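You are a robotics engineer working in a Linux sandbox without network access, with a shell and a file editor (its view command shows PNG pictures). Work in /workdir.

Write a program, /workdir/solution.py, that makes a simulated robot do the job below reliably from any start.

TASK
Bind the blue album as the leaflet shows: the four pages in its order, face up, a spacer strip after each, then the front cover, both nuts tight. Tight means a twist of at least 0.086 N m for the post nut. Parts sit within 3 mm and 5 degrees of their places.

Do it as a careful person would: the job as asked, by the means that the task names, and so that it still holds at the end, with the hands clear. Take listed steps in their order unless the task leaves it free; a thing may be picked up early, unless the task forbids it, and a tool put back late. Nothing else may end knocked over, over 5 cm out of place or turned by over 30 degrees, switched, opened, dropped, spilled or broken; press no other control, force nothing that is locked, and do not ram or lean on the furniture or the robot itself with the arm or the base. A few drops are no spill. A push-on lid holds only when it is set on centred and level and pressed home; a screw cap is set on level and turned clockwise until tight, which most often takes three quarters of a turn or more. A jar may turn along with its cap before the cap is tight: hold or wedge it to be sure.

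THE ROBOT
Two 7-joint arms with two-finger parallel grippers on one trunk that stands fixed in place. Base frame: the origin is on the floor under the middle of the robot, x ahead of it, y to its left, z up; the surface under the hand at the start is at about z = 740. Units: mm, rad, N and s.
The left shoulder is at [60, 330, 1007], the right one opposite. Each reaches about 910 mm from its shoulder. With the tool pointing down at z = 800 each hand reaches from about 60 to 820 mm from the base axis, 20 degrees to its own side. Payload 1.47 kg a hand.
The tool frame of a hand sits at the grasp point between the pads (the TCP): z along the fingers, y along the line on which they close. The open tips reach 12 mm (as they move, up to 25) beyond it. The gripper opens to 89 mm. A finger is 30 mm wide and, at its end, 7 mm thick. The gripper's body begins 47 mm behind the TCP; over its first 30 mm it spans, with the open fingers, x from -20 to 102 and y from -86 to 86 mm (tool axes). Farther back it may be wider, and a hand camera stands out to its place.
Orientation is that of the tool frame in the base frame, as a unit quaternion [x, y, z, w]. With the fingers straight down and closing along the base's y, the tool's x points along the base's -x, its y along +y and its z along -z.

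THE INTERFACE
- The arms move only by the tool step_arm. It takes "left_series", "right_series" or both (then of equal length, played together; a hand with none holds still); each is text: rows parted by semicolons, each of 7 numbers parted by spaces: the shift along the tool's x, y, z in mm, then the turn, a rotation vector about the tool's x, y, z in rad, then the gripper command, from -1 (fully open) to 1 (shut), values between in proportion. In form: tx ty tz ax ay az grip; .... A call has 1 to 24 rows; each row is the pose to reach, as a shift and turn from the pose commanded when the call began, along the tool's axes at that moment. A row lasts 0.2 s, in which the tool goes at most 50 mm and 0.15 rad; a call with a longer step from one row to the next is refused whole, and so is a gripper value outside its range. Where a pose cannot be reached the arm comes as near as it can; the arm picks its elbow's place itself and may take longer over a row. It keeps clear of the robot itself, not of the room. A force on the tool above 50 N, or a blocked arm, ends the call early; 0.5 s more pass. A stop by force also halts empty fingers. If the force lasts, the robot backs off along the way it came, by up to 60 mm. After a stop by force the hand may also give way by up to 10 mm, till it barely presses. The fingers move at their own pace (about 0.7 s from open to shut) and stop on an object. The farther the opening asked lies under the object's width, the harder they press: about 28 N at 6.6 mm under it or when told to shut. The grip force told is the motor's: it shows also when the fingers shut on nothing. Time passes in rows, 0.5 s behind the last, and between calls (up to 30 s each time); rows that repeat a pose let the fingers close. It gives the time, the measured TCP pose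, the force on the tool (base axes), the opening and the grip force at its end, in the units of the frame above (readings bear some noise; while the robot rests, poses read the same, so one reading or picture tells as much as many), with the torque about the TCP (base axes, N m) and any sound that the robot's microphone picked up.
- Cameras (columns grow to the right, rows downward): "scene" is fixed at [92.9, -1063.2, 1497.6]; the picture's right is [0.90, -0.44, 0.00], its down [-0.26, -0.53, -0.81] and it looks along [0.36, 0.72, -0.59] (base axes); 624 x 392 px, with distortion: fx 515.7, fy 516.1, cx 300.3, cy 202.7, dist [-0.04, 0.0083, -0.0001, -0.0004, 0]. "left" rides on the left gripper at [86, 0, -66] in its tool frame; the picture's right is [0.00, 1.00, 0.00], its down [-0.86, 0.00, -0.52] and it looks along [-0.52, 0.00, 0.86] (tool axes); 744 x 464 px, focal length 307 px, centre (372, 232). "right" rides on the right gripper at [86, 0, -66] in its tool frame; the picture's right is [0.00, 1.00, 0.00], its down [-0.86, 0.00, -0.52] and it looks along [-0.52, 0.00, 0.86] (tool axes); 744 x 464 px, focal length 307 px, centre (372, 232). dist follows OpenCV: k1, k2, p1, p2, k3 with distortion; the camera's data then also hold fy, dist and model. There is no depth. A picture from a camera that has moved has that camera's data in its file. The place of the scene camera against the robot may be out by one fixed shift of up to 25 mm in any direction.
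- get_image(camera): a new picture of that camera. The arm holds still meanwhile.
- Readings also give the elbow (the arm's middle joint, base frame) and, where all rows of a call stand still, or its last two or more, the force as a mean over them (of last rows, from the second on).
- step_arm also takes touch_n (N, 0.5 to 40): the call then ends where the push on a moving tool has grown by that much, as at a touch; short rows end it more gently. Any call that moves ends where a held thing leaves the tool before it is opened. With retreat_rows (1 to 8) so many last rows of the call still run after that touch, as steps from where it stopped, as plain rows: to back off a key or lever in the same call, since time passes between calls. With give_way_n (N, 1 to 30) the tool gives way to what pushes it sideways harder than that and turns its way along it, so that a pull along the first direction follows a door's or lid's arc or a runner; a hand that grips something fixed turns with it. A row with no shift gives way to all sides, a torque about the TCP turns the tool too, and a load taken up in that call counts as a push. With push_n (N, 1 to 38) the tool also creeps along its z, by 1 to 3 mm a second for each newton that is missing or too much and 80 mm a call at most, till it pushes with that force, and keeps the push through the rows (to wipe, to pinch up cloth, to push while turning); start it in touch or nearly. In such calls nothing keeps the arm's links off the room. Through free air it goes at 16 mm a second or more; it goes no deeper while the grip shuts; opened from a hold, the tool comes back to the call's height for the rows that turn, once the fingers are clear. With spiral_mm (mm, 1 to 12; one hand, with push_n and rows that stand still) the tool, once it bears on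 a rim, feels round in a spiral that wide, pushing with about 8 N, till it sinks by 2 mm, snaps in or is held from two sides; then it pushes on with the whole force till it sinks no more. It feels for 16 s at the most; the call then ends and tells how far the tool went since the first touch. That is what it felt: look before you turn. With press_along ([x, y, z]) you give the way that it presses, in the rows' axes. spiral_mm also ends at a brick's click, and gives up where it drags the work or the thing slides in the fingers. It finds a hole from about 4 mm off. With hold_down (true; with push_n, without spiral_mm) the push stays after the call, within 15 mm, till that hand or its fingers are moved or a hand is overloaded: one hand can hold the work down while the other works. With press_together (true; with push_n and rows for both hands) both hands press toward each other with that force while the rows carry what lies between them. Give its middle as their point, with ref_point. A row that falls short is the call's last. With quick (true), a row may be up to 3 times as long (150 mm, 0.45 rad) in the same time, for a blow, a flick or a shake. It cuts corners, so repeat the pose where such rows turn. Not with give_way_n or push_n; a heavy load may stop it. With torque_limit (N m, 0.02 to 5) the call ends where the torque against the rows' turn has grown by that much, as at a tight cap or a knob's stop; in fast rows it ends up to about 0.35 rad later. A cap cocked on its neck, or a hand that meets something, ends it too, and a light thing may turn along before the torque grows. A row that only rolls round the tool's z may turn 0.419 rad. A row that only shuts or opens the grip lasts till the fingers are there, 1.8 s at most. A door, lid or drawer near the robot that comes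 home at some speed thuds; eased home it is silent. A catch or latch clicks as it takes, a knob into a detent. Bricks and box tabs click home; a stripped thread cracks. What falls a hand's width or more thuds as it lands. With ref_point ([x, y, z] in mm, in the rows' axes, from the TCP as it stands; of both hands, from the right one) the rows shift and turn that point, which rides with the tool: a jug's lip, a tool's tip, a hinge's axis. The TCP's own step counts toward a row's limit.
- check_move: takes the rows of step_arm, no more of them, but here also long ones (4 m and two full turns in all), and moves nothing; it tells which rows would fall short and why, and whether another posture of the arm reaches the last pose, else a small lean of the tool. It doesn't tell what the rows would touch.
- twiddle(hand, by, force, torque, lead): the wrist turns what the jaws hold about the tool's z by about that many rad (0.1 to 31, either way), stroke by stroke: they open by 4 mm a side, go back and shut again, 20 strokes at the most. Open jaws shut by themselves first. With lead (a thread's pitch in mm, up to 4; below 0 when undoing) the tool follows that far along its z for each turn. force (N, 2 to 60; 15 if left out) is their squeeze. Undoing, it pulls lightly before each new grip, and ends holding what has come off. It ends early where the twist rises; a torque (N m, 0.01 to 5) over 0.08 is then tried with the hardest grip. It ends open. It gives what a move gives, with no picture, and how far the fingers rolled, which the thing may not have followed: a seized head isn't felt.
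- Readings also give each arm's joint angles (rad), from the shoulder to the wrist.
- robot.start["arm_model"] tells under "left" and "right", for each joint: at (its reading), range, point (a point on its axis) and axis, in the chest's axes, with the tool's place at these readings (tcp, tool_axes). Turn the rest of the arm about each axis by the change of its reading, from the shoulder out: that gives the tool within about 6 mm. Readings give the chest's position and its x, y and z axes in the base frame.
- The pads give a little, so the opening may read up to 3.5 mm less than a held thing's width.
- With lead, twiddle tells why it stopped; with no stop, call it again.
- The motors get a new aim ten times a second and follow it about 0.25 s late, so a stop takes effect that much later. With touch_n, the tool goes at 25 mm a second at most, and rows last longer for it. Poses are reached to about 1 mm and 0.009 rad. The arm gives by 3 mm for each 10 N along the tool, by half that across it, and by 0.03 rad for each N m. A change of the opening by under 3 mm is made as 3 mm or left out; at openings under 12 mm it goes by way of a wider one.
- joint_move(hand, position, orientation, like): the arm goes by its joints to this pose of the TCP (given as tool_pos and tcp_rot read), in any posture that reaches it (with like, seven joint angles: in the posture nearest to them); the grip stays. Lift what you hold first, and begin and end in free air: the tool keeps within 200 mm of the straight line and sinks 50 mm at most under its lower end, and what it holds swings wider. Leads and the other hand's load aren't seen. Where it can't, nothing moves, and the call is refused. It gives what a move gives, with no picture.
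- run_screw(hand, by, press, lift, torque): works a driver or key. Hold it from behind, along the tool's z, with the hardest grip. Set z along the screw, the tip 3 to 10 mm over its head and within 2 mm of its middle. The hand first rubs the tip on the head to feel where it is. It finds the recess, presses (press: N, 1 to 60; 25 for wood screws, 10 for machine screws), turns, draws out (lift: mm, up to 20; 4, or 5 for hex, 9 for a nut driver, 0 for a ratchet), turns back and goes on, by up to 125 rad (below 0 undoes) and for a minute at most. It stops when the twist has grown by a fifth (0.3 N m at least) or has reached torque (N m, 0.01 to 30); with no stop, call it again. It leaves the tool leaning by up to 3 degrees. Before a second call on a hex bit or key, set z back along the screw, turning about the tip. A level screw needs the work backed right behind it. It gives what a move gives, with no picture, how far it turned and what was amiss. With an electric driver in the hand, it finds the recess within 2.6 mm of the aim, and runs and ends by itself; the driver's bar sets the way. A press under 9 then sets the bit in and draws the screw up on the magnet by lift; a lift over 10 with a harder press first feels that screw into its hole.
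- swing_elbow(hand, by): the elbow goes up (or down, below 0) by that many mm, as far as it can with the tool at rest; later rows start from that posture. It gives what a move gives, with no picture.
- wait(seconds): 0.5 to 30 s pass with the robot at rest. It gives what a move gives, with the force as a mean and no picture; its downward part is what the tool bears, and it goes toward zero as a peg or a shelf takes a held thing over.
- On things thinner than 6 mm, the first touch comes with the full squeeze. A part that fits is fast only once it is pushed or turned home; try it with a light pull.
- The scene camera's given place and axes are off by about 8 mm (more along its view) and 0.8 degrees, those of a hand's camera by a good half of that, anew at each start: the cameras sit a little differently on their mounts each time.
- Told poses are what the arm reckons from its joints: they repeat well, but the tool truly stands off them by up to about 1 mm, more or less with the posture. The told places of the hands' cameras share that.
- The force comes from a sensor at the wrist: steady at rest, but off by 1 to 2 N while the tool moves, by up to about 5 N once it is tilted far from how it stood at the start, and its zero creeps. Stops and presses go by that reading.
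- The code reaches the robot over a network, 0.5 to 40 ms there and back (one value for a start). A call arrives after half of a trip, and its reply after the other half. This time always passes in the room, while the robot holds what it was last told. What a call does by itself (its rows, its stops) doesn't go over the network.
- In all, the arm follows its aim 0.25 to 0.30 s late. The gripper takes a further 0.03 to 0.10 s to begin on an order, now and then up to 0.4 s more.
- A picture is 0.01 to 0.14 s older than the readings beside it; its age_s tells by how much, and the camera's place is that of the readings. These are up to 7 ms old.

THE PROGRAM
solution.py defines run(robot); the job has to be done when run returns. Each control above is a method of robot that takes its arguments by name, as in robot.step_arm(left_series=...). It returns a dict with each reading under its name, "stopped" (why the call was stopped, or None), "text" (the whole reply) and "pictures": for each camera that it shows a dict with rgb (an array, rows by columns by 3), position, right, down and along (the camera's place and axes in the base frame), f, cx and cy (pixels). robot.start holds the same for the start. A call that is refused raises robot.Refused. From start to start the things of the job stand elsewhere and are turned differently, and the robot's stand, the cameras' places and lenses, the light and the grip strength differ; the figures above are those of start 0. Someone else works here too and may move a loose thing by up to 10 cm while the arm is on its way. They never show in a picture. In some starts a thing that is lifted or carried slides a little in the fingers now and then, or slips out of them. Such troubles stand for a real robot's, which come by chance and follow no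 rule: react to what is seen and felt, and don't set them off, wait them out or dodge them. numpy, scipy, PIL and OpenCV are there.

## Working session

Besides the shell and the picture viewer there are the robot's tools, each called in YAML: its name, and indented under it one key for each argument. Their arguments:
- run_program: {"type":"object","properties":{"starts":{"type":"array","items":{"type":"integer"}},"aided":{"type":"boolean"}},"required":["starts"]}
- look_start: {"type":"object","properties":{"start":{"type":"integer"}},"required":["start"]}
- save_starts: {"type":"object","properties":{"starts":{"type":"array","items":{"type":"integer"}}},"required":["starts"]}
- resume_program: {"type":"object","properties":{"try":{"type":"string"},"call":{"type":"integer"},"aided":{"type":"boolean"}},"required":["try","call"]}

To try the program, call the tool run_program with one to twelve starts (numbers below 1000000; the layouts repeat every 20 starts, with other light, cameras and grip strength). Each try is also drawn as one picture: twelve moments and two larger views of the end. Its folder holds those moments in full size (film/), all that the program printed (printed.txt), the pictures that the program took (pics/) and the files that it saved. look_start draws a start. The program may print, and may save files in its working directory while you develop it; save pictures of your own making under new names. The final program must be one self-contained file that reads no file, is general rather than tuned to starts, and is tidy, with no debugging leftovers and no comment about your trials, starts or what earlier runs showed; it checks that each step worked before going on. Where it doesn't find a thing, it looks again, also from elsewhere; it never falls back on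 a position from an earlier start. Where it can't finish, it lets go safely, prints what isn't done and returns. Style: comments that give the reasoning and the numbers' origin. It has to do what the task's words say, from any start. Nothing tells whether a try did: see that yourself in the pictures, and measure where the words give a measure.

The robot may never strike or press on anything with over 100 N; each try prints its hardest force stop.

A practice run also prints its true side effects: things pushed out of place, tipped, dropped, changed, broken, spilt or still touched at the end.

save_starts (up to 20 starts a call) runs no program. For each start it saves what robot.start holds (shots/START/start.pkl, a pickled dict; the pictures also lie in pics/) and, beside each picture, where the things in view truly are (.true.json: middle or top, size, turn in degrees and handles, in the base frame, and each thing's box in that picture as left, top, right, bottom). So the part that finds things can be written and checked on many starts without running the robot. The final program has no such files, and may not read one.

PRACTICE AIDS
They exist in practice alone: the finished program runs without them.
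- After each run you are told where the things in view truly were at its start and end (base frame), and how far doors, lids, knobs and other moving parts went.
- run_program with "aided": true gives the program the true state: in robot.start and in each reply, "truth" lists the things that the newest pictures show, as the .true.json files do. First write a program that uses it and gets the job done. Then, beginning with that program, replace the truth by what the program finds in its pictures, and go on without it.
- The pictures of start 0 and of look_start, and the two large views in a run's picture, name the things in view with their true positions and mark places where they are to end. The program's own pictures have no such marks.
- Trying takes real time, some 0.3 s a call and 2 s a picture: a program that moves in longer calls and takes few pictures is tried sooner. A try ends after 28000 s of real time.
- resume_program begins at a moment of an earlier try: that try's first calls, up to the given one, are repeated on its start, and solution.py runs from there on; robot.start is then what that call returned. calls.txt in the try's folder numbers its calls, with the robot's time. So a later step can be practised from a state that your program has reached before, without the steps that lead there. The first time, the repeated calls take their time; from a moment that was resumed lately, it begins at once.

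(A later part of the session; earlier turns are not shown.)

```bash
cd /workdir && cat src/p3_hand.py; cat src/dbg.py
```

```text
# ---------------------------------------------------------------- a hand

# A hand's pose is kept upright here: the tool's frame turned over, so that a hand that points
# down is a level pose with its camera on the -x side, and a grasp is part pose @ offset.
OVER = np.diag([-1.0, 1, -1, 1])
FULL_OPENING = 88.8
TIP = 25.5   # TCP to finger tips that close on a part
# From the arm model: the wrist lies 247 mm behind the TCP and 76 mm off the tool's axis, and
# 649 mm from the shoulder when the arm is straight. Work keeps a margin to that.
WRIST_BEHIND, WRIST_ASIDE, WRIST_REACH = 247.0, 76.0, 630.0
# Elbow out to the side: clear of the shoulder's singular posture, in which joints 1 and 3 wind
# up against their ends, and with room in the last joint. The arms are mirror images.
ELBOW_OUT = [-1.1, 0.6, 1.5, 2.1, -0.7, 1.1, -2.5]


def leaning(degrees, along=0.0):
    """A hand that stands on the origin's plane, leaning toward its camera's side.

    The tips are 30 mm wide, so a leaning hand stands on their corners.
    """
    lean = np.radians(degrees)
    return pose((along, 0, 0), (0, -lean, 0)) @ pose((0, 0, TIP + 15 * np.tan(abs(lean))))


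def clashes(T, opening, points):
    """How many of these points a hand would meet, or have in its camera's way, on its way down to T."""
    x, y, z = apply(inv(T), points).T
    outward = np.abs(y) - opening / 2
    met = (np.abs(x + 41) < 66) & (np.abs(y) < 90) & (z > 42)   # the body and the camera
    met |= (np.abs(x + 49) < 37) & (np.abs(y) < 14) & (z > -1.4 * x - 28)   # the line of sight
    for (front, back), (inner, outer), (start, _) in FINGER:
        # With 1 mm to spare; standing on a 3 mm page does no harm.
        met |= ((front - 1 < -x) & (-x < back + 1) & (inner - 1 < outward) & (outward < outer + 2)
                & (z > max(start - 2, 4) - TIP))
    return np.count_nonzero(met)


class Unfinished(Exception):
    """The job can't go on; the text says why."""


class Hand:
    def __init__(self, robot, name):
        self.robot, self.name = robot, name
        self.side = 1 if name == "left" else -1
        self.shoulder = np.add(robot.start["chest position"],
                               robot.start["arm_model"][name]["point"][0])
        self.mount = np.eye(4)   # the camera's true pose in its told one
        self.cast = np.ones(3)   # the colour cast of its pictures
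        self.album = None        # the back cover's pose as this arm measures it
        self.read(robot.start)
        self.opening = self.width

    def read(self, reply):
        self.pose = pose(reply[self.name + "_tool_pos"],
                         Rotation.from_quat(reply[self.name + "_tcp_rot"]).as_rotvec()) @ OVER
        self.width = reply[self.name + "_grip_width"]
        self.force = np.array(reply[self.name + "_contact_force"])
        self.joints = np.array(reply[self.name + "_joint angles"])
        return reply

    def overreach(self, T):
        """By how many mm the pose is too far from the shoulder; below 0 it is in reach."""
        way = apply(T, (0, 0, WRIST_BEHIND)) - self.shoulder
        along = way @ T[:3, 2]
        across = np.linalg.norm(way - along * T[:3, 2])
        return np.hypot(along, across - WRIST_ASIDE) - WRIST_REACH

    def within_reach(self, T):
        """T, drawn toward the shoulder as far as needed."""
        inward = (self.shoulder - T[:3, 3])[:2]
        while self.overreach(T) > 0:
            T = shifted(T, *(5 * inward / np.linalg.norm(inward)))
        return T

    def unwound(self, T):
        """A pose's yaw as this wrist gets there: its travel lies nearly all toward its own side."""
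        return wrap(yaw_of(T) - 135 * self.side) + 135 * self.side

    def suits(self, T):
        """Whether the pose is in reach, and 20 degrees or more within the wrist's travel."""
        return self.overreach(T) < 0 and -20 < self.side * self.unwound(T) < 270

    def path(self, stations, step):
        """Poses from here through the stations, step mm and 0.13 rad apart at most."""
        # The last joint reads about -2.3 at a yaw of 0; that tells which way the wrist is wound.
        wound = self.side * np.degrees(self.joints[6] + 2.3)
        yaw = wound + wrap(yaw_of(self.pose) - wound)
        poses = []
        for start, end in zip((self.pose, *stations), stations):
            spin = wrap(yaw_of(end) - yaw)
            if abs(spin) > 15:
                spin = self.unwound(end) - yaw
            lean, last_lean = (turn_of(level(0, 0, 0, -yaw_of(T)) @ T) for T in (start, end))
            turn = abs(np.radians(spin)) + np.linalg.norm(last_lean - lean)
            way = end[:3, 3] - start[:3, 3]
            count = int(max(np.linalg.norm(way) / step, turn / 0.13)) + 1
            poses += [level(*(start[:3, 3] + s * way), yaw + s * spin)
                      @ pose(turn=lean + s * (last_lean - lean))
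                      for s in np.arange(1, count + 1) / count]
            yaw += spin
        return poses

    def play(self, poses, **guards):
        """One call of step_arm through these poses; gives None, or why it was stopped."""
        grip = 1 - 2 * self.opening / FULL_OPENING
        rows = []
        for T in poses:
            step = OVER @ inv(self.pose) @ T @ OVER
            rows.append(" ".join(f"{v:.4f}" for v in (*step[:3, 3], *turn_of(step), grip)))
        series = {self.name + "_series": "; ".join(rows)}
        return self.read(self.robot.step_arm(**series, **guards))["stopped"]

    def go(self, *stations, step=40.0, **guards):
        """Moves through these poses; gives None, or why the move was stopped."""
        poses = self.path(stations, step)
        poses.append(poses[-1])   # a row at rest: the arm follows 0.3 s late
        for first in range(0, len(poses), 22):   # 22 rows turn less than half a turn
            stopped = self.play(poses[first:first + 22], **guards)
            if stopped:
                return stopped
        return None

    def is_at(self, T, mm=4.0, degrees=2.0):
        return (distance(self.pose, T) < mm
                and np.degrees(np.linalg.norm(turn_of(inv(T) @ self.pose))) < degrees)

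    def settle(self, T, point=(0, 0, 0)):
        """Moves to T, so that this point, which rides with the hand, is as true as can be had.

        The arm follows its aim in steps of about 1 mm and half a degree, and the readings show
        them. So half a step is what can be asked for in the end.
        """
        stopped = self.go(T)
        for tolerance in (0.35, 0.45, 0.5, 0.55, 0.6, 0.7):
            miss = apply(T, point) - apply(self.pose, point)
            square = self.is_at(T, np.inf, 0.45)
            if stopped or (square and np.abs(miss[:2]).max() < tolerance):
                break
            stopped = self.go(shifted(self.pose, *miss) if square else T)
        return self.is_at(T, 2.5, 1.2)

    def lower(self, z, step, touch_n):
        """Straight down to this height or to a touch; tells whether it got (nearly) there.

        A stop comes two or three rows late, and a folded arm gives only 1 mm for 8 N. So the
        step is kept to about 1 mm where a hard touch is due.
        """
        self.go(shifted(self.pose, z=z - self.pose[2, 3]), step=step, touch_n=touch_n)
        return self.pose[2, 3] < z + 1.5

    def rub(self, radius):
        """Rises 1.5 mm from a touch and circles down by 3: a hole that caught slips over its post.

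        The robot's own spiral presses with 8 N, which would lever a sheet out of the fingers.
        """
        angles = np.arange(20) * np.pi / 4
        self.play([shifted(self.pose, radius * np.cos(a), radius * np.sin(a), z)
                   for a, z in zip(angles, np.linspace(1.5, -1.5, 20))]
                  + 2 * [shifted(self.pose, z=-1.5)])

    def grip(self, opening):
        self.opening = opening
        return self.play([self.pose])

    def holds(self, width):
        """Whether the shut fingers stand at a part of this width."""
        return self.opening == 0 and abs(self.width - width) < 2.5

    def look(self):
        picture = self.robot.get_image(camera=self.name)["pictures"][self.name]
        axes = np.array([picture["right"], picture["down"], picture["along"]]).T
        told = pose(picture["position"], Rotation.from_matrix(axes).as_rotvec())
        return View(picture, told @ self.mount, self.pose @ OVER, self.width, self.cast)

    def raised(self, z):
        """The hand's pose, lifted to this height if it is lower."""
        return shifted(self.pose, z=max(z - self.pose[2, 3], 0))

    def elbow_is_out(self):
        return self.joints[1] > 0.2 and self.joints[0] < 0.8 and 0.4 < self.joints[2] < 2.5

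    def park(self):
        """To a place before its own shoulder, clear of the other hand's work and the leaflet."""
        home = level(400, 350 * self.side, 980)
        if not self.is_at(home, 10, 5):
            self.go(self.raised(880), home)
        tool = home @ OVER
        # The way by joints is refused if the tool would swing wide; that depends on the elbow.
        for swing in (0, 150, -60, -60):
            if self.elbow_is_out() and self.is_at(home, 10, 5):
                return
            try:
                if swing:
                    self.read(self.robot.swing_elbow(hand=self.name, by=swing))
                self.read(self.robot.joint_move(
                    hand=self.name, position=tool[:3, 3].tolist(), like=ELBOW_OUT,
                    orientation=Rotation.from_matrix(tool[:3, :3]).as_quat().tolist()))
                log('joint_move', self.name, swing, self.joints)  #DBG
            except self.robot.Refused:
                continue


import pickle as _pk, time as _time
_L=[];_F=open('dbg.txt','w');_N=[0,0.0]
np.set_printoptions(suppress=True,precision=2,linewidth=200)
def show(T): return '%.2f %.2f %.2f y%.2f t%.2f'%(*T[:3,3],yaw_of(T),tilt_of(T))
def log(*a): print('[%d p%d %.0fs]'%(_N[0],len(_L)-1,_N[1]),*a,file=_F,flush=True)
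_look=Hand.look
def look(self):
    v=_look(self);_L.append(dict(arm=self.name,png=cv2.imencode('.jpg',np.clip(v.rgb,0,255).astype('u1'),[1,97,cv2.IMWRITE_JPEG_SAMPLING_FACTOR,0x111111])[1],camera=v.camera,mount=self.mount,album=self.album,tool=v.tool,w=self.width,q=self.joints,call=_N[0]));return v
Hand.look=look
class _R:
    def __init__(s,r): s.r=r;s.start=r.start;s.Refused=r.Refused
    def __getattr__(s,n):
        f=getattr(s.r,n)
        def g(**k):
            try: o=f(**k)
            except s.Refused as e:
                log('REFUSED',n,e);raise
            _N[0]+=1;_N[1]=o.get('t',_N[1])
            if o.get('stopped') and 'as much as was asked' not in o['stopped']: log('STOP',n,o['stopped'])
            odd={a:b for a,b in o.items() if not a.startswith(('left','right','chest')) and a not in ('t','text','stopped','pictures','truth')}
            if odd: log('EXTRA',n,odd)
            if 'truth' in o and n=='get_image': _T.append((_N[0],o['truth']))
            return o
        return g
_T=[]
_B=[];_init=Binder.__init__
def init(s,r): _init(s,r);_B.append(s)
Binder.__init__=init
_run=run
def run(robot):
    try: _run(_R(robot))
    finally:
        b=_B[0];log('END',_time.process_time())
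        _pk.dump(dict(log=_L,truth=_T,hands={h.name:(h.mount,h.cast,h.album) for h in b.hands}),open('log.pkl','wb'))
```

```bash
cd /workdir && cat src/p4_job.py
```

```text
# ---------------------------------------------------------------- calibration

# Views of the back cover: distance, then yaw, pitch and roll in degrees, then how far aside in
# the picture it lies; for the left hand. They differ widely, so that the camera's mount and the
# cover's place can be told apart. The last is taken from where the sheets are put on.
CALIBRATION_VIEWS = ((215, 0, 0, 0, -100), (200, 0, 0, 22, 0), (230, 0, -18, -15, 0),
                     (200, 120, 18, 0, -40), (200, 60, 10, 0, 60), (215, 0, 0, 0, 70))


def aim(target, away, yaw, pitch, roll, aside):
    """The hand's pose from which its camera sees the target point."""
    T = level(0, 0, 0, yaw) @ pose(turn=np.radians((roll, pitch, 0)))
    # The camera sits at (-86, 0, 66) in the upright hand and looks along (0.52, 0, -0.86).
    return shifted(T, *(target - apply(T, (-86 + 0.52 * away, aside, 66 - 0.86 * away))))


def calibrate(hand, rough):
    """Finds the camera's true mount, its colour cast and the back cover's pose, all together."""
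    paper = grid(np.linspace(-52, 52, 5), np.linspace(-142, -12, 5)).reshape(-1, 3)
    middle = rough @ pose(paper.mean(0))
    sightings = []
    for away, yaw, pitch, roll, aside in CALIBRATION_VIEWS:
        yaw, roll, aside = hand.side * np.array([yaw, roll, aside])
        hand.go(hand.within_reach(aim(middle[:3, 3], away, yaw, pitch, roll, aside)))
        view = hand.look()
        # Two uncalibrated cameras may differ by 15 mm in the height they see.
        guesses = [view.search(ENDPAPER, shifted(middle, z=z), 40, range(-9, 10, 3))[0][1]
                   for z in range(-18, 19, 6)]
        T, support = max((fit([view], ENDPAPER, T, (10, 10, 10, 5, 5, 5), (10, 6, 4, 3, 2, 2))
                          for T in guesses), key=lambda fit: fit[1])
        log('cal', round(support, 2), hand.joints)  #DBG
        if support > 0.93:
            sightings.append((view, T))
    if len(sightings) < 4:
        return False

    def misses(x):
        seen_as = [view.camera @ inv(pose(x[:3], x[3:6])) @ inv(view.camera) @ level(*x[6:])
                   for view, _ in sightings]
        return np.ravel([view.project(apply(A, paper)) - view.project(apply(T, paper))
                         for A, (view, T) in zip(seen_as, sightings)])

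    best = least_squares(misses, [0] * 6 + [*rough[:3, 3], yaw_of(rough)])
    log('CAL', hand.name, best.x[:3].round(2), np.degrees(best.x[3:6]).round(2), show(level(*best.x[6:])), best.fun.std().round(2))  #DBG
    if best.fun.std() > 1.1:   # px; the arm's own errors leave up to 0.9
        return False
    hand.mount = hand.mount @ pose(best.x[:3], best.x[3:6])
    hand.album = level(*best.x[6:])
    cream = np.median([view.colour(T, 0.8 * paper + 0.2 * paper.mean(0))
                       for view, T in sightings], 0) / COLOURS["cream"]
    hand.cast = hand.cast * cream / cream.mean()
    # What error is left in mount and arm cancels if the cover is measured once more from about
    # where the held parts will be measured.
    hand.go(hand.within_reach(hand.album @ level(10, -50, 115)))
    T, support = fit([hand.look()], ENDPAPER, hand.album, (3, 3, 0.5, 0.5, 0.5, 2))
    log('near', round(support, 2), show(T))  #DBG
    hand.album = level(*T[:3, 3], yaw_of(T))
    return support > 0.85


# ---------------------------------------------------------------- the job

CLEAR = 110.0     # TCP height over the back cover at which finger tips and load pass the posts
PLAY = 14.0       # the fingers open 7 mm a side, which keeps them off most neighbours
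NUT_SPARE = 4.0   # the tips stay this far above a nut's foot, so they never rub the cover
TWIST = 0.15      # N m: well over the 0.086 asked for, and half of what the thread bears
ATTEMPTS = 15     # for each part
# In the back cover's frame: the board measures 330 by 780 mm and is 9 mm thick. A part can lie
# up to 10 cm beyond the outermost places on it.
BOARD_MIDDLE = np.array([-75, -68, -BACK_THICK])
WORK_AREA = (215, 460)
# What a hand must keep off besides the parts: the posts, the 6 mm blocks at the cover's corners,
# and the board, taken 2 mm low as the heights seen err.
FIXTURES = np.vstack([circle(x, 0, 3, POST_HEIGHT)[:, :3] for x in (-POST_X, POST_X)]
                     + [grid(np.linspace(x, x + 28, 6), np.linspace(y, y + 28, 6), 2).reshape(-1, 3)
                        for x in (-67, 39) for y in (-157, -7)]
                     + [grid(range(-165, 166, 8), range(-390, 391, 8), -2).reshape(-1, 3) + BOARD_MIDDLE])


def off_album(point):
    """How far a point, given in the back cover's frame, lies outside the cover's outline."""
    return np.linalg.norm(point[:2] - np.clip(point[:2], *FRONT.corners[[0, -1], :2]))


class Binder:
    def __init__(self, robot):
        self.robot = robot
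        self.hands = [Hand(robot, "left"), Hand(robot, "right")]
        self.loose = []   # (kind, pose) of the loose parts as last seen
        self.bound = []   # (kind, pose in the back cover's frame) of what is on the posts
        self.load = None  # (hand, kind, hold, the pose it was taken from) while a part is held
        self.leaflet, self.order = None, list(PAGES.values())   # till it has been read
        self.misses = 0     # how often in a row picking up has failed
        self.shoved = []    # (pose, way) of each shove

    # ------------------------------------------------------------ getting about

    def use(self, hand):
        """Clears the way for this hand and sees that its arm is in a good posture."""
        for other in self.hands:
            if other is not hand or not hand.elbow_is_out():
                other.park()

    def travel(self, hand, T, opening=0, step=40.0):
        """To T with this opening, on a way above the posts; tells whether the hand got there."""
        clear = hand.album[2, 3] + CLEAR
        if opening != hand.opening and hand.pose[2, 3] < clear - 10:
            hand.go(hand.raised(clear))   # fingers that open beside the album can hook it
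        hand.opening = opening
        stopped = hand.go(hand.raised(max(clear, T[2, 3])), shifted(T, z=max(clear - T[2, 3], 0)),
                          T, step=step)
        if stopped or not hand.is_at(T): log('TRAVEL', stopped, show(hand.pose), show(T), hand.joints)  #DBG
        return not stopped and hand.is_at(T)

    def look_at(self, hand, point, height, yaw=0):
        """A picture with this point well clear of the fingers; the TCP is height mm over it."""
        self.use(hand)
        self.travel(hand, hand.within_reach(level(*point, yaw) @ pose((10, 0, height))), FULL_OPENING)
        return hand.look()

    # ------------------------------------------------------------ looking round

    def find_back_cover(self):
        """The back cover's rough pose, from an uncalibrated camera."""
        for hand, x, y in itertools.product(self.hands, (480, 400), (0, 180)):
            self.use(hand)
            hand.go(level(x, y * hand.side, 980))
            view = hand.look()
            # The board is 9 mm thick and lies on the surface at z = 740.
            for _, T in view.search(BACK, level(x + 40, y * hand.side, 749 + BACK_THICK), 220,
                                    range(0, 180, 4), count=3, cell=2):
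                T, support = fit([view], ENDPAPER, T, (10, 10, 3, 1, 1, 5), (8, 6, 4, 3, 2, 2))
                # The endpaper looks the same both ways round. Beside it, the end with the posts
                # is cover for 24 mm and the other for 6; the cover is bluer than the board.
                ends = [(A, view.colour(A, grid(range(-20, 21, 5), (-2, 2, 6))))
                        for A in (T, T @ level(0, -154, 0, 180))]
                log('back', round(support, 2), show(T), [e[1] for e in ends])  #DBG
                if support > 0.85 and all(rgb is not None for _, rgb in ends):
                    T, _ = max(ends, key=lambda end: end[1][2] / end[1][1])
                    return level(*T[:3, 3], yaw_of(T))
        raise Unfinished("the back cover wasn't found")

    def get_bearings(self):
        """Calibrates both hands, reads the leaflet and looks where the parts lie."""
        for hand in self.hands:
            hand.opening = FULL_OPENING
            hand.park()
        rough, reading = self.find_back_cover(), None
        for hand in self.hands:
            self.use(hand)
            if not (calibrate(hand, rough) or calibrate(hand, rough)):
                raise Unfinished(f"the {hand.name} camera couldn't be calibrated")
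            for aside in (0, 120, -120):
                if not reading:
                    # Tipped up far enough that the steps show above the fingers.
                    hand.go(hand.within_reach(pose(rough[:3, 3] + (10, aside - 70, 270),
                                                   (0, np.radians(-42), 0))))
                    reading = read_leaflet(hand.look(), hand.album)
            self.scan(hand, hand.album[:3, 3] + (-160, 250 * hand.side - 68, 0))
        if not reading:
            raise Unfinished("the leaflet couldn't be read")
        self.leaflet, self.order = reading

    def is_loose(self, hand, kind, T):
        """Whether a part seen at T may be picked up: it can lie there, and isn't bound yet."""
        if sum(distance(T, U) < 4 for U, _ in self.shoved) > 2:
            return False   # what three shoves didn't move is a trick of the light
        T = inv(hand.album) @ T
        middle, foot = apply(T, kind.middle), apply(T, kind.corners - (0, 0, kind.thick))[:, 2].min()
        # Higher than 20 mm it would float, unless it lies on the album or hangs on a post.
        highest = POST_HEIGHT + 10 if off_album(middle) <= (0 if kind is ON_EDGE else 30) else 20
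        if np.any(np.abs(middle - BOARD_MIDDLE)[:2] > WORK_AREA) or not -22 < foot < highest:
            return False
        if (not kind.is_sheet and off_album(middle) < 6
                and middle[2] - kind.thick / 2 < self.stack_height() - 3):
            return False   # it would be inside the stack
        if kind is POST_NUT:
            # One on a post may have taken the thread, and would lift the album. One that has
            # tipped rests at 45 degrees; those at 60 are printed on the leaflet.
            return np.hypot(abs(T[0, 3]) - POST_X, T[1, 3]) > 9 and tilt_of(T) < 53
        return not any(kind is other and distance(T, place) < 7 for other, place in self.bound)

    def note(self, hand, seen):
        """Enters parts in the list of loose ones, in place of what it said; gives the new ones."""
        def same(kind, T, parts):
            return any(kind.proper is other.proper and (kind.is_sheet or coincide(kind, T, other, U))
                       for other, U in parts)

        seen = [(kind, T) for kind, T in seen if self.is_loose(hand, kind, T)]
        log('seen', [(k.name, show(T)) for k, T in seen])  #DBG
        new = [kind for kind, T in seen if not same(kind, T, self.loose)]
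        self.loose = seen + [part for part in self.loose if not same(*part, seen)]
        return new

    def scan(self, hand, point, yaw=0):
        """Looks for parts that lie flat on the board round a point; gives the kinds newly seen."""
        centre = level(*point[:2], hand.album[2, 3] - BACK_THICK)
        view = self.look_at(hand, centre[:3, 3], 205, yaw)
        # What shows in the album's place is its top, seen as if it lay lower.
        return self.note(hand, [(kind, T) for kind, T in find_lying(view, centre, 290)
                                if off_album(apply(inv(hand.album) @ T, kind.middle))])

    def find_fallen(self, hand, kind, point):
        """Looks from four sides for a part near this point that may lie any way, and on anything."""
        centre = level(*point[:2], hand.album[2, 3] - BACK_THICK)
        views = [self.look_at(hand, centre[:3, 3], 215, yaw * hand.side) for yaw in (0, 85, 170, 255)]
        # The likelier tilts go first. But a tipped nut half fits a level one, so these compete.
        stages = [(0, 22, 46)] if kind.proper is POST_NUT else [(0,), (22,), (46,)]
        return any(self.note(hand, find_askew(views, kind.proper, centre, tilts)) for tilts in stages)

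    def search(self, kind):
        """Looks over the board, one view a step: from above first, then from all sides."""
        for (x, y, yaw), hand in itertools.product(
                ((-160, 250, 0), (-40, 330, 0), (-120, 70, 0), (-250, 330, 0), (-80, 130, 90)), self.hands):
            yield self.scan(hand, hand.album[:3, 3] + (x, y * hand.side - 68, 0), yaw * hand.side)
        for y, x, hand in itertools.product((90, 250, 400), (0, -170), self.hands):
            yield self.find_fallen(hand, kind, hand.album[:3, 3] + (x, y * hand.side - 68, 0))
        raise Unfinished(f"no {kind.name} was found")

    def recall(self, wanted):
        """Takes a part off the list, searching for one if need be; gives how it lies, and its pose."""
        search = self.search(wanted)
        while not any(kind.proper is wanted for kind, _ in self.loose):
            next(search)
        # The newest goes first, unless another has fallen on other things and is in their way.
        index = max((T[2, 3] - kind.thick > self.hands[0].album[2, 3], -n)
                    for n, (kind, T) in enumerate(self.loose) if kind.proper is wanted)[1]
        return self.loose.pop(-index)

    # ------------------------------------------------------------ picking up

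    def obstacles(self, hand):
        """Points on the tops of everything about."""
        things = self.loose + [(kind, hand.album @ place) for kind, place in self.bound]
        return np.vstack([apply(T, kind.top) for kind, T in things] + [
            apply(hand.album, FIXTURES),
            apply(self.leaflet, grid(range(-210, 211, 12), range(0, 300, 12)).reshape(-1, 3))])

    def suits(self, hand, T):
        """Whether the hand can come down to T from the height at which it travels."""
        return hand.suits(shifted(T, z=hand.album[2, 3] + CLEAR - T[2, 3]))

    def plan(self, kind, T, places, leans, alongs):
        """The best way to take the part at T to one of these places (given for each hand).

        Gives the clashes, the hand, the part's pose, the hold and the place. A strip or nut looks
        the same when turned, so its pose is turned to suit the wrist.
        """
        options = [((np.inf,), None, None, None, None)]
        step = 60 if kind.is_sheet else max(kind.period, 30)
        for hand in self.hands:
            points = self.obstacles(hand)
            for turn, lean, along, place in itertools.product(range(0, 360, step), leans, alongs, places(hand)):
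                turned = level(0, 0, 0, turn)
                part, handle = (T, kind.handle @ turned) if kind.is_sheet else (T @ turned, kind.handle)
                hold = handle @ leaning(lean, along)
                ends = part @ hold, hand.album @ place @ hold
                if all(self.suits(hand, end) for end in ends):
                    cost = (clashes(ends[0], kind.width + PLAY, points) // 3, abs(along), abs(lean),
< truncated lines 262-346 >
...         hand.go(shifted(hand.pose, *(-0.05 * way)))   # off it, or it would be lifted
        self.find_fallen(hand, kind, flat[:3, 3] + way / 2)

    def pick_up(self, kind, hand, T, hold):
        log('FETCH', kind.name, hand.name, show(T), 'hold', show(hold))  #DBG
        self.use(hand)
        self.misses += 1
        point = apply(T, kind.middle)
        askew = tilt_of(T) > 1.5 or T[2, 3] > hand.album[2, 3] + kind.thick
        # Two looks on the way down, as someone may move the part meanwhile.
        for height in (85, 22):
            over = shifted(T @ hold, z=height)
            if height > 50:
                there = self.travel(hand, over, FULL_OPENING)
            else:
                hand.grip(kind.width + PLAY)
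                there = not hand.go(over, step=5, touch_n=6) and hand.settle(over)
            if not there:
                log('NOTE not there', show(over), show(hand.pose))  #DBG
                self.loose.append((kind, T))
                hand.park()
                return False
            if height < 50 and kind.model is NUT_SIDE:
                break   # from so near, only the dark face of its head shows
            T = kind.confirm(hand.look(), T, (5, 2, 3) if askew else (5, 1, 1))
            if T is None or not self.is_loose(hand, kind, T):
                if askew or kind not in self.scan(hand, point):
                    self.find_fallen(hand, kind, point)
                return False
        if self.grasp(hand, kind, T @ hold):
            self.load, self.misses = (hand, kind, inv(T) @ hand.pose, T), 0
            self.lift()
            return True
        self.open_and_rise(hand, kind)
        self.find_fallen(hand, kind, point)
        return False

    def grasp(self, hand, kind, grasp):
        """Goes down till the tips touch, for the deepest hold, and shuts; tells whether it holds."""
        hand.go(grasp @ pose((0, 0, 7)), step=3, touch_n=4)
        if kind is POST_NUT and tilt_of(grasp) < 10:
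            hand.settle(grasp @ pose((0, 0, NUT_SPARE)))
        else:
            hand.go(grasp @ pose((0, 0, -4)), step=1.5, touch_n=3)
        log('down', show(inv(grasp) @ hand.pose), hand.force)  #DBG
        # The upper third of the handle is enough; higher up, the tips may stand on the part.
        if (inv(grasp) @ hand.pose)[2, 3] > (BOSS_HEIGHT if kind.is_sheet else kind.thick) * 2 / 3:
            return False
        hand.grip(0)
        log('grip', hand.width, show(inv(grasp) @ hand.pose), hand.force)  #DBG
        return hand.holds(kind.width)

    def lift(self):
        """Levels the held part about its highest corner, so none of it sinks, and lifts it."""
        hand, kind, hold, T = self.load
        for other, U in self.loose:
            # A sheet fits under a nut's head and would tip it over, so it is drawn clear first.
            nut = apply(inv(T), U[:3, 3])[:2]
            gap = np.clip(nut, *kind.corners[[0, -1], :2]) - nut
            if other is POST_NUT and kind.is_sheet and 0 < np.linalg.norm(gap) < 17:
                log('NOTE draw clear', gap)  #DBG
                T = T @ pose((*gap * (17 / np.linalg.norm(gap) - 1), 0))
                hand.go(T @ hold, step=3)
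        corner = max(kind.corners, key=lambda corner: apply(T, corner)[2])
        flat = level(*apply(T, corner), yaw_of(T)) @ pose(-corner) @ hold
        clear = max(hand.album[2, 3] + CLEAR, flat[2, 3] + 20)
        if hand.holds(kind.width):
            hand.go(flat if kind.is_sheet else hand.raised(clear - 30), shifted(flat, z=clear - flat[2, 3]), step=20)

    def measure_hold(self):
        """Looks how the part sits in the fingers now; tells whether it is there and was seen."""
        hand, kind, hold, origin = self.load
        if not hand.holds(kind.width):
            return False
        # A part that slides goes down, or along the pads.
        shifts = [(x, 0, z) for x in (0, -2.5, 2.5) for z in (0, -2.5, -5)]
        T, support = kind.locate(hand.look(), hand.pose @ inv(hold), (1.5, 2, 3), shifts)
        log('in hand', [round(support, 2)], show(inv(T) @ hand.pose), 'was', show(hold))  #DBG
        if support > 0.55:
            self.load = hand, kind, inv(T) @ hand.pose, origin
        return support > 0.55

    def open_and_rise(self, hand, kind):
        hand.grip(kind.width + PLAY)
        self.load = None
        hand.go(hand.raised(max(hand.album[2, 3] + CLEAR, hand.pose[2, 3] + 30)), step=20)

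    def set_down(self, T=None):
        """Lays the held part at T, or where it came from; gives the point where it left the hand."""
        hand, kind, hold, origin = self.load
        if hand.holds(kind.width):
            self.travel(hand, shifted((origin if T is None else T) @ hold, z=15), step=25)
        if hand.holds(kind.width):
            hand.lower(hand.pose[2, 3] - 40, step=1, touch_n=3)
        point = apply(hand.pose @ inv(hold), kind.middle)
        self.open_and_rise(hand, kind)
        return point

    # ------------------------------------------------------------ putting on

    def over_posts(self, place):
        """Brings the held part 2.5 mm over the posts' tips; tells whether it is there."""
        hand, kind, hold, _ = self.load
        seat = hand.album @ place
        above = shifted(seat, z=POST_HEIGHT + kind.thick + 2.5 - place[2, 3])
        if not (hand.holds(kind.width) and self.travel(hand, shifted(above, z=18) @ hold, step=25)
                and self.measure_hold()):
            return False
        now = self.load[2]
        # Far askew in the fingers, the part would bring the hand down on the posts.
        if distance(now, hold) > 10 or tilt_of(now @ inv(hold)) > 7:
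            return False
        return hand.settle(above @ now, inv(now)[:3, 3])

    def depth(self):
        """How far the held part's underside, at the posts, is below their tips."""
        hand, kind, hold, _ = self.load
        return hand.album[2, 3] + POST_HEIGHT + kind.thick - (hand.pose @ inv(hold))[2, 3]

    def work_down(self, depth, step, touch_n):
        """Lowers the held part to this depth, rubbing where it catches; tells whether it did."""
        hand, kind, _, _ = self.load
        for radius in (0, 1.0, 1.0, 1.5, 2.0):
            if radius:
                hand.rub(radius)
            if not hand.holds(kind.width):
                return False
            if self.depth() < depth - 1.5:
                hand.lower(hand.pose[2, 3] - (depth - self.depth()), step, touch_n)
            log('work', radius, round(depth, 1), round(self.depth(), 1), show(inv(hand.album) @ hand.pose @ inv(self.load[2])), hand.force)  #DBG
            if self.depth() > depth - 1.5:
                return hand.holds(kind.width)
        return False

    def thread(self, place):
        """Lowers the held sheet or strip over the posts; tells whether it came down on the stack."""
        hand, kind, _, _ = self.load
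        full = POST_HEIGHT + kind.thick - place[2, 3]
        for _ in range(3):
            if not self.over_posts(place):
                return False
            # Slowly past the tips and the seam 8 mm under them; the holes clear by 0.7 mm. A sheet
            # that catches may tilt in the fingers before much is felt, so the camera checks.
            entered = self.work_down(min(11, full - 1), step=1.2, touch_n=2.5)
            if self.measure_hold() and entered and self.depth() > 8.5:
                if self.work_down(full - 1.5, step=4, touch_n=4):
                    hand.lower(hand.pose[2, 3] - (full + 2 - self.depth()), step=1.5, touch_n=2.5)
                    log('seat', round(self.depth() - full, 1), hand.force)  #DBG
                    return True
        return False

    def stack_height(self):
        return sum(kind.thick for kind, _ in self.bound if kind is not POST_NUT)

    def lies_on_stack(self, hand, kind, place):
        """Looks whether a sheet or strip is on both posts, with no corner standing up."""
        seat = hand.album @ place
        for yaw in (0, 50):   # wood on the yellow page shows poorly in some lights
            view = self.look_at(hand, apply(seat, kind.middle), 125, yaw * hand.side)
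            T = kind.confirm(view, seat, (1, 2, 1))
            if T is None:
                continue
            off = inv(seat) @ T
            log('seated?', show(off))  #DBG
            # Its holes let it lie 0.7 mm and 1.2 degrees off, and the camera errs by up to 2 mm.
            if (np.hypot(*off[:2, 3]) < 2.8 and abs(yaw_of(off)) < 3
                    and -5 < apply(off, kind.corners)[:, 2].max() < 3.5):
                return True
        return False

    def add(self, kind):
        """Puts a sheet or strip on the posts, whatever slips on the way."""
        place = pose((0, 0, self.stack_height() + kind.thick))
        for _ in range(ATTEMPTS):
            if not self.fetch(kind, place):
                continue
            hand = self.load[0]
            if self.thread(place):
                point = apply(hand.album @ place, kind.middle)
                self.open_and_rise(hand, kind)
            else:
                point = self.set_down()
            # One that slipped over the posts may have landed right by itself.
            if self.lies_on_stack(hand, kind, place):
                self.bound.append((kind, place))
                return
            log('FALLEN', kind.name, point)  #DBG
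            self.find_fallen(hand, kind, point)
        raise Unfinished(f"the {kind.name} couldn't be put on")

    # ------------------------------------------------------------ the nuts

    def start_nut(self, place):
        """Sets the held nut on its post; tells whether the post has entered it."""
        hand = self.load[0]
        # Seen at a slant, a nut's rim lies 0.6 mm nearer the camera than its bore. Unscrewed,
        # the bore takes in 2.5 mm of the post.
        if not (self.over_posts(place @ pose((-0.6, 0, 0))) and self.work_down(3, step=1, touch_n=3)):
            return False
        hand.lower(hand.pose[2, 3] - 3, step=1, touch_n=3)
        log('nut on', round(self.depth(), 1), hand.force)  #DBG
        return hand.holds(POST_NUT.width)

    def reach_round(self, hand, place, height):
        """Brings the open fingers round the nut that stands this far over its place."""
        grasp = hand.album @ place @ POST_NUT.handle @ pose((0, 0, height + NUT_SPARE + TIP))
        over = shifted(grasp, z=20)
        return (self.travel(hand, over, POST_NUT.width + PLAY) and hand.settle(over)
                and hand.lower(grasp[2, 3], step=3, touch_n=4))

    def tighten(self, hand, place):
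        """Turns the nut between the fingers; tells whether it came tight.

        It is tight when the twist is reached and a second try turns it no further. The thread
        has a pitch of 1 mm and takes 38 rad; past 50 the tips would near the cover.
        """
        self.load, rolled = None, 0
        for _ in range(6):
            # Strokes that aren't centred on the post would rock the album.
            centred = level(*apply(hand.album, place[:3, 3])[:2], hand.pose[2, 3], yaw_of(hand.pose))
            if hand.opening or not hand.is_at(centred, 2, 2):
                if not hand.opening: log('NOTE regrip', show(inv(centred) @ hand.pose))  #DBG
                hand.grip(POST_NUT.width + PLAY)
                hand.settle(centred)
            reply = hand.read(self.robot.twiddle(hand=hand.name, by=22, torque=TWIST, lead=1.0))
            log('twiddled', hand.width, show(inv(hand.album @ place) @ hand.pose))  #DBG
            hand.opening = POST_NUT.width + PLAY
            rolled += reply["fingers rolled"]
            if hand.width < POST_NUT.width or rolled > 50:   # it ends 8 mm wider than what it held
                return False
            if "twist" in (reply["stopped"] or "") and reply["fingers rolled"] < 0.2:
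                return True
        return False

    def nut_height(self, hand, place):
        """How far over its place a nut stands on this post; None if none is there."""
        seat = apply(hand.album, place[:3, 3])
        view = self.look_at(hand, seat - (0, 20, 0), 110)
        T = POST_NUT.confirm(view, pose(seat + (0, 0, 2)), (3, 3, 0))
        if T is None:
            return None
        # Its size tells the distance poorly; better is where the line of sight meets the post.
        sight, to_seat = T[:3, 3] - view.camera[:3, 3], seat - view.camera[:3, 3]
        off = sight * (to_seat[:2] @ sight[:2]) / (sight[:2] @ sight[:2]) - to_seat
        log('seated? nut', off)  #DBG
        return max(off[2], 0) if np.hypot(*off[:2]) < 3 and -7 < off[2] < 9 else None

    def fasten(self, x):
        """Sees to it that a tight nut is on the post at x, whatever slips on the way."""
        place = pose((x, 0, self.stack_height() + POST_NUT.thick))
        self.bound = [part for part in self.bound if distance(part[1], place) > 1]
        near = max(self.hands, key=lambda hand: hand.side * hand.album[1, 3])
        height = self.nut_height(near, place)
        for _ in range(ATTEMPTS):
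            if height is not None:
                hand = near
                ready = self.reach_round(hand, place, height)
            elif self.fetch(POST_NUT, place):
                hand = self.load[0]
                ready = self.start_nut(place)
            else:
                continue
            tight = ready and self.tighten(hand, place)
            if self.load:
                point = self.set_down()
            else:
                point = apply(hand.album, place[:3, 3])
                self.open_and_rise(hand, POST_NUT)
            height = self.nut_height(hand, place)
            if height is None:
                log('FALLEN post nut', point)  #DBG
                self.find_fallen(hand, POST_NUT, point)
            elif tight and height < 2.5:   # unscrewed it stands 5.5 mm higher
                self.bound.append((POST_NUT, place))
                return
        raise Unfinished("a post nut couldn't be screwed tight")

    # ------------------------------------------------------------ the whole

    def layers(self):
        return [kind for page in self.order for kind in (page, SPACER)] + [FRONT]

    def bind(self):
        self.get_bearings()
        for kind in self.layers():
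            self.add(kind)
        # The second nut may ease the first, so that is tried once more.
        for x in (POST_X, -POST_X, POST_X):
            self.fasten(x)

    def clear_away(self):
        if self.load:
            self.set_down()
        for hand in self.hands:
            hand.park()


def run(robot):
    binder = Binder(robot)
    try:
        binder.bind()
        print("The album is bound and both nuts are tight.")
    except (Unfinished, robot.Refused) as trouble:
        missing = (binder.layers() + [POST_NUT, POST_NUT])[len(binder.bound):]
        print(f"Stopped: {trouble}. Not put on:", ", ".join(kind.name for kind in missing))
    binder.clear_away()
```

```bash
cd /workdir && sed -n 255,352p src/p4_job.py
```

```text
            for turn, lean, along, place in itertools.product(range(0, 360, step), leans, alongs, places(hand)):
                turned = level(0, 0, 0, turn)
                part, handle = (T, kind.handle @ turned) if kind.is_sheet else (T @ turned, kind.handle)
                hold = handle @ leaning(lean, along)
                ends = part @ hold, hand.album @ place @ hold
                if all(self.suits(hand, end) for end in ends):
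                    cost = (clashes(ends[0], kind.width + PLAY, points) // 3, abs(along), abs(lean),
                            -hand.side * T[1, 3], sum(abs(hand.unwound(E)) for E in ends))
                    options.append((cost, hand, part, hold, place))
        cost, *way = min(options, key=lambda option: option[0])
        log('cost', cost[:3])  #DBG
        return cost[0], *way

    def free_spots(self, hand, kind):
        """Places for a part where the board is clearest, within the reach of both arms.

        An upset nut is turned by 70 degrees: on its side it then falls upright (from 38 degrees
        on), and upside down it falls on its side. The wrist leans outward, away from the album.
        """
        taken = apply(inv(hand.album), self.obstacles(hand))
        taken = taken[taken[:, 2] > -BACK_THICK, :2]
        spots = [(x, y) for x in (-150, -180) for y in range(-380, 250, 20)
                 if -130 < hand.side * apply(hand.album, (x, y, 0))[1] < 260]
        spot = max(spots, key=lambda spot: np.linalg.norm(taken - spot, axis=1).min())
        if kind is not kind.proper:
            return [level(*spot, 20, 90 * hand.side) @ pose(turn=(0, np.radians(70), 0))]
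        return [level(*spot, kind.thick - BACK_THICK, yaw) @ pose(-kind.middle)
                for yaw in ((0,) if kind.is_sheet else (0, 180))]

    def fetch(self, wanted, place):
        """One try at picking up a part, or at laying it better first; tells whether it is held."""
        kind, T = self.recall(wanted)
        if self.misses < 2 and kind is not ON_EDGE:
            # A tipped nut can't be held true enough for its post.
            if kind is wanted and not (kind is POST_NUT and tilt_of(T) > 15):
                # Leaning about the line of closing draws the wrist back, which lengthens the reach.
                clash, hand, part, hold, _ = self.plan(
                    kind, T, lambda hand: [place], (0,) if kind is POST_NUT else (0, 7, 14),
                    (0, -20, 20) if kind is SPACER else (0,))
                if not clash:
                    return self.pick_up(kind, hand, part, hold)
            # Any hold will do to lay it aside.
            slide = {SPACER: 20, POST_NUT: 4}.get(wanted, 0)
            clash, hand, part, hold, spot = self.plan(
                kind, T, lambda hand: self.free_spots(hand, kind), (0, -22, 22) if kind is wanted else (20,),
                {slide * n for n in range(-2, 3)})
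            if not clash:
                log('NOTE relay', kind.name, show(T), show(spot))  #DBG
                if self.pick_up(kind, hand, part, hold):
                    self.find_fallen(hand, kind, self.set_down(hand.album @ spot))
                return False
        self.shove(kind, T)
        return False

    def shove(self, kind, T):
        """Pushes a part that is hemmed in 50 mm along, with the flat of the shut fingers.

        A strip on its edge is pushed near its top, so that it topples.
        """
        flat = level(*(T @ kind.handle)[:3, 3], yaw_of(T))
        half = (18, 18) if kind.is_sheet else np.ptp(kind.corners, axis=0)[:2] / 2
        height, turns = (12, (90, 270)) if kind is ON_EDGE else (3, (0, 90, 180, 270))
        shares = np.linspace(0, 1, 4)
        options = []
        for hand, turn in itertools.product(self.hands, turns):
            ahead = flat @ level(0, 0, 0, turn)
            way = 55 * ahead[:3, 0]
            failed = sum(distance(T, U) < 4 and way @ other > 0 for U, other in self.shoved)
            points = self.obstacles(hand)
            local = [apply(inv(shifted(flat, *(s * way))), points) for s in shares[1:]]
            in_its_way = np.all(np.abs(np.array(local) - (0, 0, 51)) < (*half, 50), axis=2).sum()
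            for aside, yaw in itertools.product((0, -6, 6, -12, 12), (90, -90)):
                # The shut fingers are 14 mm thick, and come down 5 mm behind it.
                start = ahead @ level(-half[turn // 90 % 2] - 12, aside, height + TIP, yaw)
                if self.suits(hand, start) and self.suits(hand, shifted(start, *way)):
                    # Moving sideways, the tips would catch even on a page: so 4 mm lower.
                    met = sum(clashes(shifted(start, *(s * way - (0, 0, 4))), 0, points) for s in shares)
                    cost = (failed, met // 3, in_its_way // 10, abs(aside), -hand.side * T[1, 3],
                            -off_album(apply(inv(hand.album), flat[:3, 3] + way)))
                    options.append((cost, hand, start, way))
        if not options:
            raise Unfinished(f"the {kind.name} is out of reach")
        cost, hand, start, way = min(options, key=lambda option: option[0])
        log('NOTE shove', kind.name, show(T), hand.name, show(start), way, cost[:4])  #DBG
        self.shoved.append((T, way))
        self.misses = 0
        self.use(hand)
        if (self.travel(hand, shifted(start, z=75)) and hand.lower(start[2, 3] + 15, step=3, touch_n=4)
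                and hand.lower(start[2, 3], step=1, touch_n=3)):
            hand.go(shifted(start, *way), step=2, touch_n=4)
            log('pressed', show(hand.pose), hand.force)  #DBG
            hand.go(shifted(hand.pose, *(-0.05 * way)))   # off it, or it would be lifted
        self.find_fallen(hand, kind, flat[:3, 3] + way / 2)

    def pick_up(self, kind, hand, T, hold):
        log('FETCH', kind.name, hand.name, show(T), 'hold', show(hold))  #DBG
        self.use(hand)
        self.misses += 1
```

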